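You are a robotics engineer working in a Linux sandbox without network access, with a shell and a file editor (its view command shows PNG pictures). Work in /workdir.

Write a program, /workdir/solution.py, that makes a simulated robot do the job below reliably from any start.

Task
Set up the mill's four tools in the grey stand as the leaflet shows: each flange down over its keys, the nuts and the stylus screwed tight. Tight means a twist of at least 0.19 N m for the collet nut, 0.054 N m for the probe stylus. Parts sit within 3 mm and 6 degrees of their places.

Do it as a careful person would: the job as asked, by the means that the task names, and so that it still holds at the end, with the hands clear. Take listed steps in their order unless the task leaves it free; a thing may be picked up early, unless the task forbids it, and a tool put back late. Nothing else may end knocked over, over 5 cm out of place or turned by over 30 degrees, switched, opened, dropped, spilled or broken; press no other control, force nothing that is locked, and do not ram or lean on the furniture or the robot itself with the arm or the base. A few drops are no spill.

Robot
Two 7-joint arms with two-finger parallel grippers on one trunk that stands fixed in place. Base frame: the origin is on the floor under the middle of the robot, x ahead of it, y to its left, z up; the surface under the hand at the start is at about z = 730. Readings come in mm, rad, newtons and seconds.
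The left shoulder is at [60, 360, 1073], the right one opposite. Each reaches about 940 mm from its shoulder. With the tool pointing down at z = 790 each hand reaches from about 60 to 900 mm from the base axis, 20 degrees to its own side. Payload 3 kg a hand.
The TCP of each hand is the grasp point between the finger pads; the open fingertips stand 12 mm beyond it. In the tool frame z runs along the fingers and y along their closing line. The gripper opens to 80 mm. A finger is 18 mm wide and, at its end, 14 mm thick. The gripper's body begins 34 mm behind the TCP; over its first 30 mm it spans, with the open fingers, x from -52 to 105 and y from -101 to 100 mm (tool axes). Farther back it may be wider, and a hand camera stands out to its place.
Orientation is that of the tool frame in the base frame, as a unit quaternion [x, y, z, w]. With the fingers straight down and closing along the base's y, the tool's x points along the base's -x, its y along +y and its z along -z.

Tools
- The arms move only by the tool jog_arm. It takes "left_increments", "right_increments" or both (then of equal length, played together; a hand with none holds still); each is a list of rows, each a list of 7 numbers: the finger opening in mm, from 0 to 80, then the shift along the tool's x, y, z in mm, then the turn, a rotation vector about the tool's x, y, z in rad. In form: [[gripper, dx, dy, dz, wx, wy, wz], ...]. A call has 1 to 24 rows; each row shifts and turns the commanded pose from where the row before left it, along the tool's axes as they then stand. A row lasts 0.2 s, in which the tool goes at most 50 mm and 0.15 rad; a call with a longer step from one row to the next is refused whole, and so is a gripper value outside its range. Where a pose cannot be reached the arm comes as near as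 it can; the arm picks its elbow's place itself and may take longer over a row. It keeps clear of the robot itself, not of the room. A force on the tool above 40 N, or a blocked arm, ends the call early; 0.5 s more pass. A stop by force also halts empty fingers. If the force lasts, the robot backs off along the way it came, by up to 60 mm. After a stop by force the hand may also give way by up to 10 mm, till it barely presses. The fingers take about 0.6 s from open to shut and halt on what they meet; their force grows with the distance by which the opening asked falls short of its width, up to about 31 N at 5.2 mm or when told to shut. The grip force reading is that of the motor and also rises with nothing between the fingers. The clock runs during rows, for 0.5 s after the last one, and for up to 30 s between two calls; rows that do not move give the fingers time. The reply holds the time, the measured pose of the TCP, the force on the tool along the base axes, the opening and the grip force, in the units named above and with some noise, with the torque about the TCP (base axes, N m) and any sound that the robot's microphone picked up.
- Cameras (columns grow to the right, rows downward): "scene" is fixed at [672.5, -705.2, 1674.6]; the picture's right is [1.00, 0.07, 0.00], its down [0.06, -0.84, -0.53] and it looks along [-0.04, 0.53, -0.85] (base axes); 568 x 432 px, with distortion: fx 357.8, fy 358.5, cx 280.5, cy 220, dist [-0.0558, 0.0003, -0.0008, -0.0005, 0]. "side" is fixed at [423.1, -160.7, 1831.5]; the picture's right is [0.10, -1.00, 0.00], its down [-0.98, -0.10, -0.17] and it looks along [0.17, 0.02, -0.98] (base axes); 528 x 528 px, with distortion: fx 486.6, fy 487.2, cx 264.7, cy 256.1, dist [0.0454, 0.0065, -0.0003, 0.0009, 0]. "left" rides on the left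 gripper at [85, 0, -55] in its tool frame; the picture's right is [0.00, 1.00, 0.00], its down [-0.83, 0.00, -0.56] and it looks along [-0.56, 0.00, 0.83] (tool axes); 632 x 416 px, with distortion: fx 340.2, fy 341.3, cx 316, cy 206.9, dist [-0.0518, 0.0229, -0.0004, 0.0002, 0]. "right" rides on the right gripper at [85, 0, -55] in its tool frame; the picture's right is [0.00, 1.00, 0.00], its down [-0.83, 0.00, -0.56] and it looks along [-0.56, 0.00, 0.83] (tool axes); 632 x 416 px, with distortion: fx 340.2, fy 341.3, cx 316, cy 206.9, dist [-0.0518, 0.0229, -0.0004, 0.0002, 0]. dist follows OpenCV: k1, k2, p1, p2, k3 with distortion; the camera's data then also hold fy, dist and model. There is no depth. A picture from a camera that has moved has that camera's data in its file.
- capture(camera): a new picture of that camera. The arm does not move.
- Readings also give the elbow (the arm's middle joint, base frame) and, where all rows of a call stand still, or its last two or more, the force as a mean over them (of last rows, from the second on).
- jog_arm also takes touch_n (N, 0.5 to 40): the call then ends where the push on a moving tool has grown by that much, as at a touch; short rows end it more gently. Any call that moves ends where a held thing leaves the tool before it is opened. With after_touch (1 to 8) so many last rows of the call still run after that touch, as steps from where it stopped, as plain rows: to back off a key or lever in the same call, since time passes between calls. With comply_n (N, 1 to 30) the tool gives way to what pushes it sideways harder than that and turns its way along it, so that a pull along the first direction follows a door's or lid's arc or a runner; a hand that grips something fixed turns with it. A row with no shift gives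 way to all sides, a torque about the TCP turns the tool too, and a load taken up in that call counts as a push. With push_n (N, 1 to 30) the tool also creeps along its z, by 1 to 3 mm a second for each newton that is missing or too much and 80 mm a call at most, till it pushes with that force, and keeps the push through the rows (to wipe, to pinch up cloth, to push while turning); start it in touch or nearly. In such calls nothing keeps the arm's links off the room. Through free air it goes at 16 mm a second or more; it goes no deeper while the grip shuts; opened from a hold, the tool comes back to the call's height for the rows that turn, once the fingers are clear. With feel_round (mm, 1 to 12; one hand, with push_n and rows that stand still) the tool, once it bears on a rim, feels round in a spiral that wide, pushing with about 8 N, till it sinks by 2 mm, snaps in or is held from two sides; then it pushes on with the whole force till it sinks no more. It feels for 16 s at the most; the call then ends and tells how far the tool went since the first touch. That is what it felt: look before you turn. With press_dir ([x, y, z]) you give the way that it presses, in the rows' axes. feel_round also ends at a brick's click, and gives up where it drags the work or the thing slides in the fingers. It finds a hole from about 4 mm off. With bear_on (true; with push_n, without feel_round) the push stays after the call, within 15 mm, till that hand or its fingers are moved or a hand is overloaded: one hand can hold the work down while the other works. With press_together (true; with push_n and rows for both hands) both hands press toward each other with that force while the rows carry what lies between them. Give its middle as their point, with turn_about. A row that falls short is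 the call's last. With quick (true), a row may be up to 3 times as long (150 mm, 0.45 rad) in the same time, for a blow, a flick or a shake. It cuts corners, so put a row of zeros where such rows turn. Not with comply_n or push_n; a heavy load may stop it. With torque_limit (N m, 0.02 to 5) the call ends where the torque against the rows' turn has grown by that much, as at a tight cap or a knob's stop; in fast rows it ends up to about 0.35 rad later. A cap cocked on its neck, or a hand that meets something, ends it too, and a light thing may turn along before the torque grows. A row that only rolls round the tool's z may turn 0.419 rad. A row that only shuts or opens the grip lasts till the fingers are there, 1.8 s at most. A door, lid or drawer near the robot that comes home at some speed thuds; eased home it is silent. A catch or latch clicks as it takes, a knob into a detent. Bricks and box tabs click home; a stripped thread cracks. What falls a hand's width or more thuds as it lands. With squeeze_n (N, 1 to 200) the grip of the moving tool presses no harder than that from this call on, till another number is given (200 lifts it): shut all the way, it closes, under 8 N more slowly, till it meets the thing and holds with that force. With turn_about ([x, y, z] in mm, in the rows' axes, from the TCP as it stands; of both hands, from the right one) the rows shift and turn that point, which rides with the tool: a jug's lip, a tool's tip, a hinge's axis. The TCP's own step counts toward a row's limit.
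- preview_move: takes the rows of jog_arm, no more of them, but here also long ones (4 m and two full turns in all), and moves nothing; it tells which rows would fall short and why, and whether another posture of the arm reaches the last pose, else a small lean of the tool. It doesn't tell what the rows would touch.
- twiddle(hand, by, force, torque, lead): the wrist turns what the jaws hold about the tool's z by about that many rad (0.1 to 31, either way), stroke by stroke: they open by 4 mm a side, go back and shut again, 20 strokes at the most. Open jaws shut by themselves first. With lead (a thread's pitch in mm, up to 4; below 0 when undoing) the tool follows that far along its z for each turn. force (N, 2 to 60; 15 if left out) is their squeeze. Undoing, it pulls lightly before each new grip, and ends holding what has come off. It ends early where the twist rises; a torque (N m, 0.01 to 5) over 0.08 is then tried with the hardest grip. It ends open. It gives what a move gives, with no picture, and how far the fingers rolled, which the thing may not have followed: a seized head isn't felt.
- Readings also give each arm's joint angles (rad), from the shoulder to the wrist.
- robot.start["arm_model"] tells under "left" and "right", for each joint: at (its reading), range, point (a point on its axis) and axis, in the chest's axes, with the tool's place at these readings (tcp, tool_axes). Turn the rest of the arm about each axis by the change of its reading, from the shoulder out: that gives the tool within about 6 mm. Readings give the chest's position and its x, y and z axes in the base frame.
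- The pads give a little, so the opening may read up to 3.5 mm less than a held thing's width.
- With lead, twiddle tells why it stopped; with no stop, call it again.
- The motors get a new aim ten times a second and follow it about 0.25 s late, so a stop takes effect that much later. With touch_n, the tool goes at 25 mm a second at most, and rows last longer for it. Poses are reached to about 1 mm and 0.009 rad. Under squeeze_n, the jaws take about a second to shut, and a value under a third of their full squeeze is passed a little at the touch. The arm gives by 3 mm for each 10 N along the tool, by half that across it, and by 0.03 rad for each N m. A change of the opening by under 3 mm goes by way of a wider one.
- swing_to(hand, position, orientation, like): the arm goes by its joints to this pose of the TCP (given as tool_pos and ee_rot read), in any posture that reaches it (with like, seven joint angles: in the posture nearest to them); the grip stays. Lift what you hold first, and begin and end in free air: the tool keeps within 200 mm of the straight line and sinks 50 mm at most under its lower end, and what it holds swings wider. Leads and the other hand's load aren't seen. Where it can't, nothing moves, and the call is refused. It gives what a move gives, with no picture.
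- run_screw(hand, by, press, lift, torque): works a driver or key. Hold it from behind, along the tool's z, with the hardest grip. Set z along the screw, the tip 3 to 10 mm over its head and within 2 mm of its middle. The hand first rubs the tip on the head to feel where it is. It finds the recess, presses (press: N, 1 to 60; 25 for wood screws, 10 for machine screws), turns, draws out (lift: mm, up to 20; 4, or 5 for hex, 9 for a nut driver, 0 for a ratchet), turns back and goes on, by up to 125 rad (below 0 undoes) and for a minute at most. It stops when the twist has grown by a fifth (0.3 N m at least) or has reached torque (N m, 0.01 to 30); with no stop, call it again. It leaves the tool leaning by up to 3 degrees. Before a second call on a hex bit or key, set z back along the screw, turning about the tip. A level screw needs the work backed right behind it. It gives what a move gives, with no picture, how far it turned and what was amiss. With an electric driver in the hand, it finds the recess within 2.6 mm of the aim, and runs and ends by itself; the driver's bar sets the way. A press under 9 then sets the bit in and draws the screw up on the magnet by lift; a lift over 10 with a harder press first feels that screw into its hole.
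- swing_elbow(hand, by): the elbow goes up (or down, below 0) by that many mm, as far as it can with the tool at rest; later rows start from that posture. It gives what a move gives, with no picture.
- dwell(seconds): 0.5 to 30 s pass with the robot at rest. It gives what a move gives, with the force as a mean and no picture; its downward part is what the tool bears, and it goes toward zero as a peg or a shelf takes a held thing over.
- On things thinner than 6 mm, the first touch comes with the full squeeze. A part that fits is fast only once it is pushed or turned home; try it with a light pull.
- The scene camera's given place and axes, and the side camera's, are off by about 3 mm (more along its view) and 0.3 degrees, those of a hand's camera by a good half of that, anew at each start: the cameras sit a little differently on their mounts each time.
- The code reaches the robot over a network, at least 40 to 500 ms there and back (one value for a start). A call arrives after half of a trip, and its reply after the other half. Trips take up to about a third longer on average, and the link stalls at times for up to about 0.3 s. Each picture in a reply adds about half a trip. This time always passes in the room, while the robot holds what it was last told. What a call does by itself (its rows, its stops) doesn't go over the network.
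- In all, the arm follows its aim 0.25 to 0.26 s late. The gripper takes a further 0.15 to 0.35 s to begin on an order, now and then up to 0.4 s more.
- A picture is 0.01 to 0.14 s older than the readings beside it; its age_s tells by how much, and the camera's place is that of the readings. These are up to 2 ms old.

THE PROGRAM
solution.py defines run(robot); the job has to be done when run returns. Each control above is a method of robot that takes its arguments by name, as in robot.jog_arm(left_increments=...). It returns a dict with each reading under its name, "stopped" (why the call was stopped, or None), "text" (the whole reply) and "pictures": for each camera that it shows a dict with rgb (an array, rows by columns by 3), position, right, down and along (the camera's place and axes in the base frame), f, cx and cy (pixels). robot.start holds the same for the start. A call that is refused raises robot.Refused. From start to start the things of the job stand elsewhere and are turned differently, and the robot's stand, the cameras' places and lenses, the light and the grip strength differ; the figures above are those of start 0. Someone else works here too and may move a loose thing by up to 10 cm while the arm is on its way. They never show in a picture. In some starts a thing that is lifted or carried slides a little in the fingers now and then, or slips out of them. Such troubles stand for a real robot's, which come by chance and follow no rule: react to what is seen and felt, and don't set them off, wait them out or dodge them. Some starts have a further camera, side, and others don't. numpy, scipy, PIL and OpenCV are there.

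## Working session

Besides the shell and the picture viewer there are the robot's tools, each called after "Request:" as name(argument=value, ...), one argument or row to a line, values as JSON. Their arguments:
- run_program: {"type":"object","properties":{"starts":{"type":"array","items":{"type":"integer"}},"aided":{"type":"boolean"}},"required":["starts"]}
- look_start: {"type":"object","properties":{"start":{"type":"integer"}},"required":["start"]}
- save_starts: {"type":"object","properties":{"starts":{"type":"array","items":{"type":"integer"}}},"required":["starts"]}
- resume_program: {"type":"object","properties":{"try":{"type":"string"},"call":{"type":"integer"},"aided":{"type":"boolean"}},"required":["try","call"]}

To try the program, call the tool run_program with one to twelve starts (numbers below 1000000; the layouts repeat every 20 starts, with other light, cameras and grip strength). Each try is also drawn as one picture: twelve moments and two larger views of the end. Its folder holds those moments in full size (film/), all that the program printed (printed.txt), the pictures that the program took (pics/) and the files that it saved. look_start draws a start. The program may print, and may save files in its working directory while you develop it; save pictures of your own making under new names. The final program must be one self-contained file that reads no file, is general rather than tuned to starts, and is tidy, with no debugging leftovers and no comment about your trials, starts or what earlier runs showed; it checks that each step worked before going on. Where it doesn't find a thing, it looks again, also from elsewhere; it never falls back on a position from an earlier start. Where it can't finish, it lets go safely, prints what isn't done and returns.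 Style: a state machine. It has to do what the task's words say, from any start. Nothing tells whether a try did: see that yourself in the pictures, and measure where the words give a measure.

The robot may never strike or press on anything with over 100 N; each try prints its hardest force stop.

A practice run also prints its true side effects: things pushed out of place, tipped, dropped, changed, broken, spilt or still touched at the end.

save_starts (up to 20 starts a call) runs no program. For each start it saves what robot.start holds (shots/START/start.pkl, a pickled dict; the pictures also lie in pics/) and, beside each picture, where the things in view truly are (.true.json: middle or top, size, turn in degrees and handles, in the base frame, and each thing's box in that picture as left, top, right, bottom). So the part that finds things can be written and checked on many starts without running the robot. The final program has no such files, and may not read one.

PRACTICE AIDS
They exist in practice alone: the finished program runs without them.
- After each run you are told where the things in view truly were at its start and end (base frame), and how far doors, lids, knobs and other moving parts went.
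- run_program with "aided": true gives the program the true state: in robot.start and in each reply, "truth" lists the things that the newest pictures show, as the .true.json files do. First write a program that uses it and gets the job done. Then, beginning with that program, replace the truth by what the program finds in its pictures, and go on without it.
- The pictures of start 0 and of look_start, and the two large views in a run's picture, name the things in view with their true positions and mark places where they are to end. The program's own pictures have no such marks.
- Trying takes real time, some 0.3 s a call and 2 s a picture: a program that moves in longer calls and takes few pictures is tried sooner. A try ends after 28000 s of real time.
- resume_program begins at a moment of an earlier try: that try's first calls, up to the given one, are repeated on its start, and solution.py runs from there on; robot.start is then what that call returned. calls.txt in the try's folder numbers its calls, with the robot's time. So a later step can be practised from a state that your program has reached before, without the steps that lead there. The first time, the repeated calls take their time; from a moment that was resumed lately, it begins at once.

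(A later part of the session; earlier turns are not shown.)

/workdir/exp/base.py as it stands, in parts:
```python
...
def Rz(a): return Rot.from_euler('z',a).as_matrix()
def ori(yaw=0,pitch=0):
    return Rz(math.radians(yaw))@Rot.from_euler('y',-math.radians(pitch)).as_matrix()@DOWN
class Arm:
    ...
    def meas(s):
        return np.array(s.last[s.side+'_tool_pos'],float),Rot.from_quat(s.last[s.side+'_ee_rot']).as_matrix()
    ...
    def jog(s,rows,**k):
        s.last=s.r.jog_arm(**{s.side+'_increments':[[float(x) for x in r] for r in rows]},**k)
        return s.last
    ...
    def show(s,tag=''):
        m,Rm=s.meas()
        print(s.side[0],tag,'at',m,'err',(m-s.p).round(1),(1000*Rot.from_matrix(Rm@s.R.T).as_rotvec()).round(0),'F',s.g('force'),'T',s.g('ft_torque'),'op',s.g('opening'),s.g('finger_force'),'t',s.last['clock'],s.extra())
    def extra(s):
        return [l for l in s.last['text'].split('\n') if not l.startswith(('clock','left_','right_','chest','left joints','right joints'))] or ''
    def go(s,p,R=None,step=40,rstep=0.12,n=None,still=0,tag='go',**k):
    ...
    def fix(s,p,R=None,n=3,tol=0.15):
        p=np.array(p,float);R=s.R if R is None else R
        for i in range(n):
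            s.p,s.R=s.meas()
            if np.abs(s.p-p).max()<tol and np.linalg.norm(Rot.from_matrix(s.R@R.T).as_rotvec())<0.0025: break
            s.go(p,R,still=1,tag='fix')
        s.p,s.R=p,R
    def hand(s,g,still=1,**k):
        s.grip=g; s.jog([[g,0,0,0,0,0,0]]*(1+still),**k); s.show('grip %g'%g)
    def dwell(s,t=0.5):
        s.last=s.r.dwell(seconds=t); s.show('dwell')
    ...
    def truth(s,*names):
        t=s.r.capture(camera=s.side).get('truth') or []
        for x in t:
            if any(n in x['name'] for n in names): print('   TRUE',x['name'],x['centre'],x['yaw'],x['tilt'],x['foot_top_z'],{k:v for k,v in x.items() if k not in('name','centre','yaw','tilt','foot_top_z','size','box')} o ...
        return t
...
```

View /workdir/v/a.png

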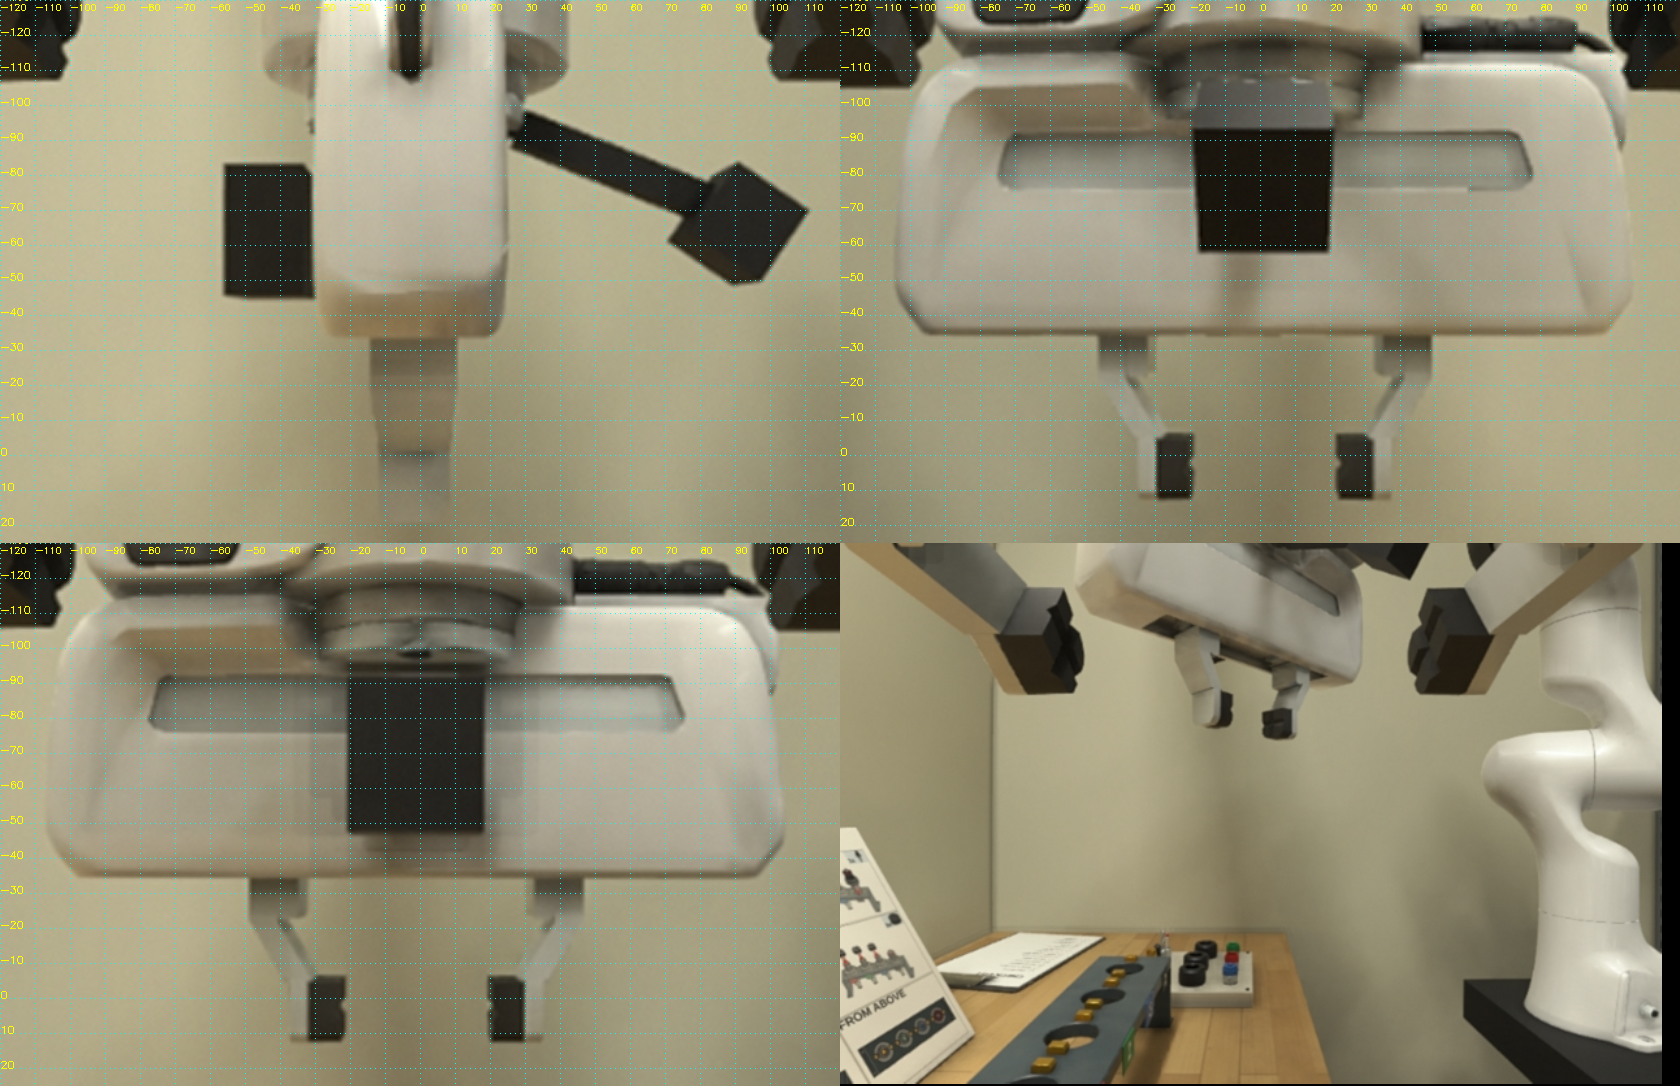

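```bash
cd /workdir; sed -i "s/'left joints','right joints'/'left joints','right joints','stops so far'/; s/return \[l for l in s.last\['text'\]/return [l[:130] for l in s.last['text']/" exp/base.py
cat > exp/e9.py <<'E'
def roll(A,a,step=0.4,**k):
    n=int(math.ceil(abs(a)/step))
    A.jog([[A.grip,0,0,0,0,0,a/n]]*n,**k)
    if A.last['stopped']: A.p,A.R=A.meas()
    else: A.R=A.R@Rz(a)
    A.show('roll %.2f'%a); R=A.meas()[1]; print('    yaw',round(math.degrees(math.atan2(-R[1,0],-R[0,0])),1))
def run(robot):
    A=Arm(robot,'right')
    A.grip=54
    A.go([670,-148.5,901],ori(60))
    for i in range(8):
        A.go([670,-148.5,901],ori(60),rstep=0.14)
        A.hand(0,still=0)
        roll(A,2.2,step=0.3,torque_limit=0.3)
        st=A.last['stopped']
        if st: break
        A.hand(52,still=0)
        roll(A,-2.2)
    A.dwell();A.dwell();A.truth('nut','chuck')
    roll(A,0.2,step=0.03,torque_limit=0.5)
    A.dwell();A.truth('nut','chuck')
    A.hand(54)
    A.go([670,-148,1000],ori(0))
    x,y=667,-578
    A.grip=28
    A.go([x,y,1000]);A.go([x,y,820],still=1); A.fix([x,y,820],ori(0),n=1)
    A.go([x,y,769],step=20,still=1,touch_n=8)
    A.hand(0,still=0)
    A.go([x,y,990],step=30);A.go([670,-312.5,990],ori(120));A.go([670,-312.5,930],still=1);A.fix([670,-312.5,928],n=2,tol=0.4)
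    A.go([670,-312.5,912],step=1.5,touch_n=3)
    A.truth('stylus','touch')
    for i in range(8):
        p=A.p.copy()
        roll(A,4.0,step=0.3,torque_limit=0.1)
        st=A.last['stopped']
        A.truth('stylus','touch')
        if st: break
        A.hand(24,still=0)
        roll(A,-4.0)
        A.go(p-[0,0,0.5],ori(120))
        A.hand(0,still=0)
    A.dwell();A.dwell()
    roll(A,0.2,step=0.03,torque_limit=0.2)
    A.dwell();A.truth('stylus','touch')
E
cat exp/base.py exp/e9.py > solution.py
```

```text
(no output)
```

Request:
resume_program(
  try="007_start0",
  call=237,
  aided=true,
)

```text
start 0: the program ran to its end; ended at 517 s after 86 calls; force stops 0; side effects: tl stylus is still touched; picture: runs/010_start0/film.png
truly, at the start (base frame, mm): collet chuck middle [559.0, 173.0, 808.0], turned -65.0 degrees; large collet middle [547.0, -512.0, 763.0], turned -90.0 degrees; end mill middle [667.0, -446.0, 771.0], turned -90.0 degrees; collet chuck middle [559.0, 91.0, 808.0], turned -125.0 degrees; medium collet middle [547.0, -570.0, 763.0], turned -90.0 degrees; chamfer mill middle [667.0, -490.0, 769.0], turned -90.0 degrees; collet chuck middle [641.0, 91.0, 808.0], turned -30.0 degrees; small collet middle [547.0, -454.0, 763.0], turned -90.0 degrees; twist drill middle [667.0, -534.0, 774.0], turned -90.0 degrees; touch probe middle [641.0, 173.0, 818.0], turned -75.0 degrees; collet nut middle [602.0, -449.0, 766.0], turned -93.0 degrees; collet nut middle [596.0, -516.0, 766.0], turned -90.0 degrees; collet nut middle [607.0, -576.0, 766.0], turned -90.0 degrees; probe stylus middle [667.0, -578.0, 771.0], turned -90.0 degrees; toe strap middle [581.0, 433.0, 737.0], turned 3.0 degrees; setting block middle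 [730.0, 418.0, 748.0], turned 0.0 degrees
truly, at the end (base frame, mm): end mill middle [671.0, -66.0, 897.0], turned -150.0 degrees; collet chuck middle [670.0, -66.0, 808.0], turned -90.0 degrees; collet chuck middle [670.0, -230.0, 808.0], turned -90.0 degrees; small collet middle [506.0, -200.0, 742.0], turned -160.0 degrees; twist drill middle [653.0, -230.0, 893.0], turned -153.0 degrees; touch probe middle [670.0, -313.0, 818.0], turned -91.0 degrees; collet nut middle [602.0, -449.0, 766.0], turned -93.0 degrees; collet nut middle [607.0, -576.0, 766.0], turned -90.0 degrees; probe stylus middle [670.0, -313.0, 919.0], turned 162.0 degrees; leaflet middle [950.0, -120.0, 863.0], turned -80.0 degrees; toe strap middle [581.0, 505.0, 737.0], turned -2.0 degrees; toe strap middle [581.0, 433.0, 737.0], turned 3.0 degrees; flat blank middle [580.0, 590.0, 744.0], turned 3.0 degrees; knurled nut middle [730.0, 463.0, 752.0], turned -90.0 degrees; knurled nut middle [730.0, 517.0, 752.0], turned -90.0 degrees
 TRUE probe stylus [670.0, -312.0, 919.0] -166.0 0 [895.0, 944.0] 
r grip 24 at [ 668.5 -312.1  918.6] err [-1.3  0.5 -0.2] [ 6. -1. -2.] F [-0.4, -0.4, 0.0] T [0.02, 0.01, 0.04] op 23.9 0.0 t 494.5 
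r roll -4.00 at [ 668.8 -312.   918.6] err [-1.   0.6 -0.2] [ 1. -3.  4.] F [-0.3, 0.1, -0.6] T [0.04, -0.03, 0.0] op 23.9 0.0 t 497.1 
    yaw 120.3
r go at [ 669.1 -312.   918.2] err [-0.7  0.6 -0.1] [ 3. -2. -4.] F [0.0, -0.1, 0.1] T [0.01, 0.0, 0.0] op 23.9 0.0 t 497.9 
r grip 0 at [ 669.5 -311.8  918.1] err [-0.3  0.8 -0.2] [ 2. -4. -4.] F [2.0, 0.8, -0.3] T [-0.01, 0.02, 0.01] op 13.0 31.5 t 499.1 
r roll 4.00 at [ 669.2 -312.9  917.9] err [-0.6 -0.3 -0.4] [ 4. -2. -8.] F [4.0, -1.8, -0.9] T [-0.1, -0.03, -0.01] op 13.0 31.4 t 502.4 
    yaw -109.6
   TRUE touch probe [670.0, -312.0, 818.0] -90.0 0 [735.0, 901.0] 
   TRUE probe stylus [669.0, -312.0, 919.0] -35.0 0 [895.0, 944.0] 
r grip 24 at [ 668.4 -311.9  917.7] err [-1.4  0.7 -0.6] [ 3. -0. -3.] F [0.5, -0.1, -0.5] T [0.04, -0.02, -0.02] op 23.8 0.0 t 504.0 
r roll -4.00 at [ 669.  -312.7  918.1] err [-0.8 -0.1 -0.2] [7. 0. 7.] F [0.1, 0.5, -0.6] T [0.01, 0.0, 0.01] op 23.8 0.1 t 506.6 
    yaw 120.4
r go at [ 669.  -312.5  918.2] err [-0.8  0.1  0.4] [10.  1. -4.] F [0.1, -0.1, 0.0] T [0.01, 0.02, 0.0] op 23.8 0.0 t 507.4 
r grip 0 at [ 669.7 -312.2  918.2] err [-0.1  0.4  0.4] [ 7.  0. -4.] F [2.9, 1.6, -0.1] T [-0.02, 0.06, -0.01] op 12.6 31.2 t 508.7 
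r roll 4.00 at [ 669.3 -311.5  917.7] err [0. 0. 0.] [0. 0. 0.] F [0.7, 2.4, 0.6] T [0.02, 0.02, 0.1] op 12.7 31.2 t 511.6 ['stopped in row 12 (right hand): the torque grew by the amount asked; the commanded pose is now the measured one']
    yaw -50.1
   TRUE touch probe [670.0, -313.0, 818.0] -90.0 0 [735.0, 901.0] 
   TRUE probe stylus [670.0, -313.0, 919.0] 173.0 0 [894.0, 943.0] 
r dwell at [ 669.4 -311.5  917.7] err [0.1 0.  0. ] [-0.  0. -2.] F [-1.4, 3.5, 0.9] T [0.01, 0.05, 0.02] op 12.7 30.8 t 512.8 
r dwell at [ 669.4 -311.5  917.7] err [0.1 0.  0. ] [-0.  0. -2.] F [-0.2, 2.1, 0.8] T [-0.03, 0.05, -0.03] op 12.7 31.3 t 513.9 
r roll 0.20 at [ 669.6 -311.7  917.7] err [ 0.3 -0.2  0. ] [-3. -1.  0.] F [0.6, 1.5, -1.0] T [0.01, -0.04, 0.09] op 12.7 30.9 t 516.2 
    yaw -61.5
r dwell at [ 669.7 -311.7  917.7] err [ 0.4 -0.2  0. ] [-3. -1.  0.] F [-0.2, 0.2, -0.5] T [0.01, -0.02, 0.09] op 12.7 30.4 t 517.3 
   TRUE touch probe [670.0, -313.0, 818.0] -91.0 0 [735.0, 901.0] 
   TRUE probe stylus [670.0, -313.0, 919.0] 162.0 0 [894.0, 943.0]
```

```bash
cd /workdir; cut -c1-300 runs/010*/printed.txt | grep -v 'nut \[60' | grep -v -E 'grip (52|24)|roll -|chuck \[670.0, -(66|230)' | head -64
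```

```text
r go at [ 669.8 -149.1  901.3] err [-0.2 -0.6  0.3] [-2. -1.  7.] F [-0.1, -0.5, 0.3] T [0.01, 0.01, 0.01] op 53.8 0.1 t 390.5 
r go at [ 669.9 -149.2  901.4] err [-0.1 -0.7  0.4] [-1. -3.  2.] F [0.2, -0.4, 0.2] T [-0.01, 0.01, 0.0] op 53.8 0.0 t 391.2 
r grip 0 at [ 669.9 -149.2  901.3] err [-0.1 -0.7  0.3] [-1. -3.  2.] F [0.2, -0.9, -0.5] T [0.02, -0.01, -0.01] op 40.8 31.3 t 392.9 
r roll 2.20 at [ 670.1 -148.6  900.9] err [ 0.1 -0.1 -0.1] [ 2. -1. -0.] F [0.0, 2.3, 0.8] T [0.05, 0.01, 0.02] op 40.8 30.4 t 395.1 
    yaw -66.1
    yaw 60.3
r go at [ 669.8 -149.   901.4] err [-0.2 -0.5  0.4] [ 3. -1. -2.] F [0.0, -0.1, 0.5] T [0.0, -0.01, -0.02] op 52.0 0.0 t 398.8 
r grip 0 at [ 670.  -149.1  901.5] err [ 0.  -0.6  0.5] [ 3. -1. -2.] F [0.5, 0.0, -0.1] T [0.02, 0.02, -0.01] op 41.4 30.9 t 400.3 
r roll 2.20 at [ 670.2 -148.4  901.1] err [0.2 0.1 0.1] [-1. -2. -2.] F [0.7, 1.0, 0.5] T [0.02, 0.02, 0.01] op 41.4 30.8 t 402.4 
    yaw -66.2
    yaw 60.3
r go at [ 669.9 -148.9  900.9] err [-0.1 -0.4 -0.1] [-2. -4. -2.] F [0.1, -0.6, -0.2] T [-0.03, -0.04, 0.0] op 52.3 0.1 t 406.1 
r grip 0 at [ 670.  -148.9  901. ] err [ 0.  -0.4  0. ] [-1. -3. -2.] F [0.1, 0.3, 0.6] T [-0.05, 0.01, -0.01] op 41.6 30.8 t 407.8 
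r roll 2.20 at [ 669.9 -148.5  900.5] err [-0.1  0.  -0.5] [-2.  1.  2.] F [-0.4, -0.5, 1.3] T [0.0, 0.08, -0.04] op 41.6 30.8 t 410.0 
    yaw -65.9
    yaw 60.4
r go at [ 670.  -148.8  900.9] err [ 0.  -0.3 -0.1] [-2. -4. -3.] F [-0.1, 0.2, -1.1] T [0.0, -0.04, -0.02] op 51.8 0.0 t 414.0 
r grip 0 at [ 670.1 -148.8  900.9] err [ 0.1 -0.3 -0.1] [-2. -4. -3.] F [1.9, -0.8, 0.0] T [-0.01, 0.06, -0.05] op 41.4 30.8 t 415.6 
r roll 2.20 at [ 670.  -148.7  900.4] err [ 0.  -0.2 -0.6] [ 1.  2. -0.] F [1.1, 0.8, 0.0] T [0.02, 0.01, -0.01] op 41.4 30.7 t 418.6 
    yaw -66.1
    yaw 60.3
r go at [ 670.3 -148.7  900.7] err [ 0.3 -0.2 -0.3] [ 2.  1. -2.] F [-0.3, 0.2, 0.4] T [-0.03, -0.01, 0.01] op 52.7 0.1 t 423.0 
r grip 0 at [ 670.1 -148.6  900.7] err [ 0.1 -0.1 -0.3] [ 2.  1. -2.] F [-0.5, -0.7, 0.1] T [-0.1, -0.11, 0.05] op 41.2 31.3 t 424.5 
r roll 2.20 at [ 670.  -149.1  900.4] err [ 0.  -0.6 -0.6] [-1. -2. -0.] F [-1.0, 0.7, 0.8] T [0.01, -0.02, -0.05] op 41.2 31.5 t 426.7 
    yaw -66.1
    yaw 60.5
r go at [ 669.9 -148.8  900.7] err [-0.1 -0.3 -0.3] [ 5. -4. -2.] F [-0.4, -0.3, -0.5] T [0.02, 0.01, -0.02] op 51.8 0.0 t 430.4 
r grip 0 at [ 670.1 -148.9  900.8] err [ 0.1 -0.4 -0.2] [ 6. -3. -2.] F [0.4, 0.2, -0.7] T [0.02, 0.03, 0.02] op 40.3 31.0 t 432.1 
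r roll 2.20 at [ 670.4 -148.9  900.7] err [0. 0. 0.] [0. 0. 0.] F [0.9, 2.2, 0.6] T [0.11, -0.02, -0.04] op 40.7 30.8 t 433.7 ['stopped in row 6 (right hand): the torque grew by the amount asked; the commanded pose is now the measured one']
    yaw -3.4
r dwell at [ 670.4 -148.8  900.7] err [0.  0.1 0. ] [-2.  0. -0.] F [1.7, 0.5, 0.6] T [0.16, -0.04, -0.09] op 40.4 31.1 t 434.8 
r dwell at [ 670.4 -148.8  900.7] err [0.  0.1 0. ] [-2. -2. -0.] F [0.6, -0.3, 0.1] T [0.09, -0.02, -0.09] op 40.4 31.0 t 435.9 
   TRUE collet chuck [670.0, -149.0, 808.0] -89.0 0 [735.0, 882.0] 
   TRUE collet nut [670.0, -149.0, 885.0] 72.0 0 [872.0, 897.0] 
r roll 0.20 at [ 670.2 -148.9  900.7] err [0. 0. 0.] [0. 0. 0.] F [0.2, 0.9, 0.0] T [0.0, -0.02, -0.02] op 40.3 31.1 t 437.3 ['stopped in row 4 (right hand): the torque grew by the amount asked; the commanded pose is now the measured one']
    yaw -6.4
r dwell at [ 670.2 -148.9  900.7] err [0. 0. 0.] [0. 0. 0.] F [-0.5, 0.3, 0.0] T [0.01, 0.0, 0.01] op 40.4 30.5 t 438.4 
   TRUE collet chuck [670.0, -149.0, 808.0] -91.0 0 [735.0, 882.0] 
   TRUE collet nut [670.0, -149.0, 884.0] 70.0 0 [872.0, 897.0] 
r grip 54 at [ 670.2 -148.9  900.7] err [0. 0. 0.] [0. 0. 0.] F [0.2, -0.7, 0.8] T [-0.03, -0.01, 0.0] op 54.1 0.0 t 439.9 
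r go at [ 669.9 -148.7 1000.7] err [-0.1 -0.7  0.7] [-2. -2.  4.] F [-0.3, 0.3, -0.4] T [-0.02, 0.01, 0.01] op 54.1 0.1 t 441.0 
r go at [ 668.9 -577.3 1000.3] err [1.9 0.7 0.3] [ 2. -2.  6.] F [0.3, -1.1, 0.3] T [-0.07, 0.01, -0.01] op 28.4 0.1 t 443.8 
r go at [ 667.6 -578.4  820.3] err [ 0.6 -0.4  0.3] [-2. -2.  4.] F [-1.2, 0.0, 0.6] T [0.02, -0.04, 0.0] op 28.4 0.1 t 445.6 
r fix at [ 667.3 -577.5  820.3] err [0.3 0.5 0.3] [-2. -2.  4.] F [-0.2, 0.1, -0.8] T [0.02, 0.01, -0.02] op 28.4 0.1 t 446.5 
r go at [ 667.  -576.9  768.6] err [ 0.   1.1 -0.4] [-2. -2. -6.] F [0.7, -0.4, -0.3] T [0.0, 0.01, 0.01] op 28.4 0.0 t 449.3 
r grip 0 at [ 667.  -577.   768.5] err [ 0.   1.  -0.5] [-2. -2. -6.] F [0.0, 0.6, 0.4] T [0.01, 0.04, 0.04] op 13.0 31.3 t 450.5 
r go at [ 667.4 -577.3  989.7] err [ 0.4  0.7 -0.3] [-2.  0. -6.] F [0.5, -0.3, -0.8] T [0.03, -0.01, -0.02] op 13.0 31.8 t 452.7 
r go at [ 670.6 -312.9  989.8] err [ 0.6 -0.4 -0.2] [ 4. -0. -4.] F [0.4, -0.3, -0.4] T [0.03, -0.02, -0.01] op 13.0 30.8 t 457.0 
r go at [ 671.3 -312.6  930.1] err [ 1.3 -0.1  0.1] [ 4. -0. -4.] F [-0.5, -0.1, -0.1] T [-0.01, -0.02, 0.01] op 13.0 31.0 t 458.1 
r fix at [ 670.3 -312.5  928.2] err [0.3 0.  0.2] [-4.  0.  4.] F [0.3, -0.8, -0.3] T [0.0, 0.03, -0.01] op 13.0 31.0 t 459.1 
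r fix at [ 669.4 -312.7  928.2] err [-0.6 -0.2  0.2] [-4.  0.  4.] F [-0.6, 0.7, 0.0] T [0.03, -0.01, 0.0] op 13.0 31.2 t 460.1 
r go at [ 669.8 -312.6  920.3] err [-0.2 -0.1  8.3] [-4.  0.  4.] F [-0.1, 0.9, 0.2] T [0.0, 0.02, 0.02] op 13.0 31.2 t 462.2 ["stopped in row 8 (right hand): the force on the tool changed by as much as was asked; the commanded pose now lies on the row's lin"]
   TRUE touch probe [670.0, -313.0, 818.0] -90.0 0 [735.0, 901.0] 
   TRUE probe stylus [670.0, -313.0, 923.0] 31.0 0 [899.0, 948.0] 
r roll 4.00 at [ 669.7 -312.2  920.6] err [-0.1  0.4  0.3] [ 1. -3. -5.] F [1.6, -1.9, 2.8] T [-0.02, -0.01, 0.0] op 13.0 31.2 t 465.6 
    yaw -109.2
   TRUE touch probe [670.0, -313.0, 818.0] -90.0 0 [735.0, 901.0] 
   TRUE probe stylus [670.0, -312.0, 924.0] 161.0 0 [899.0, 948.0] 
    yaw 120.5
r go at [ 668.9 -311.6  919.4] err [-0.9  1.  -0.4] [ 5.  1. -4.] F [0.1, 0.5, 0.0] T [-0.03, -0.03, -0.01] op 23.9 0.0 t 470.6 
r grip 0 at [ 669.2 -311.7  919.6] err [-0.6  0.9 -0.2] [ 4.  2. -4.] F [1.9, 1.2, -0.3] T [0.01, -0.01, 0.04] op 12.8 31.1 t 471.7 
r roll 4.00 at [ 669.2 -314.   919.5] err [-0.6 -1.4 -0.3] [ 2.  1. -9.] F [-0.2, -2.5, 0.3] T [-0.03, -0.13, 0.02] op 12.6 31.2 t 475.1 
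    yaw -109.7
   TRUE touch probe [670.0, -312.0, 818.0] -90.0 0 [735.0, 901.0] 
```

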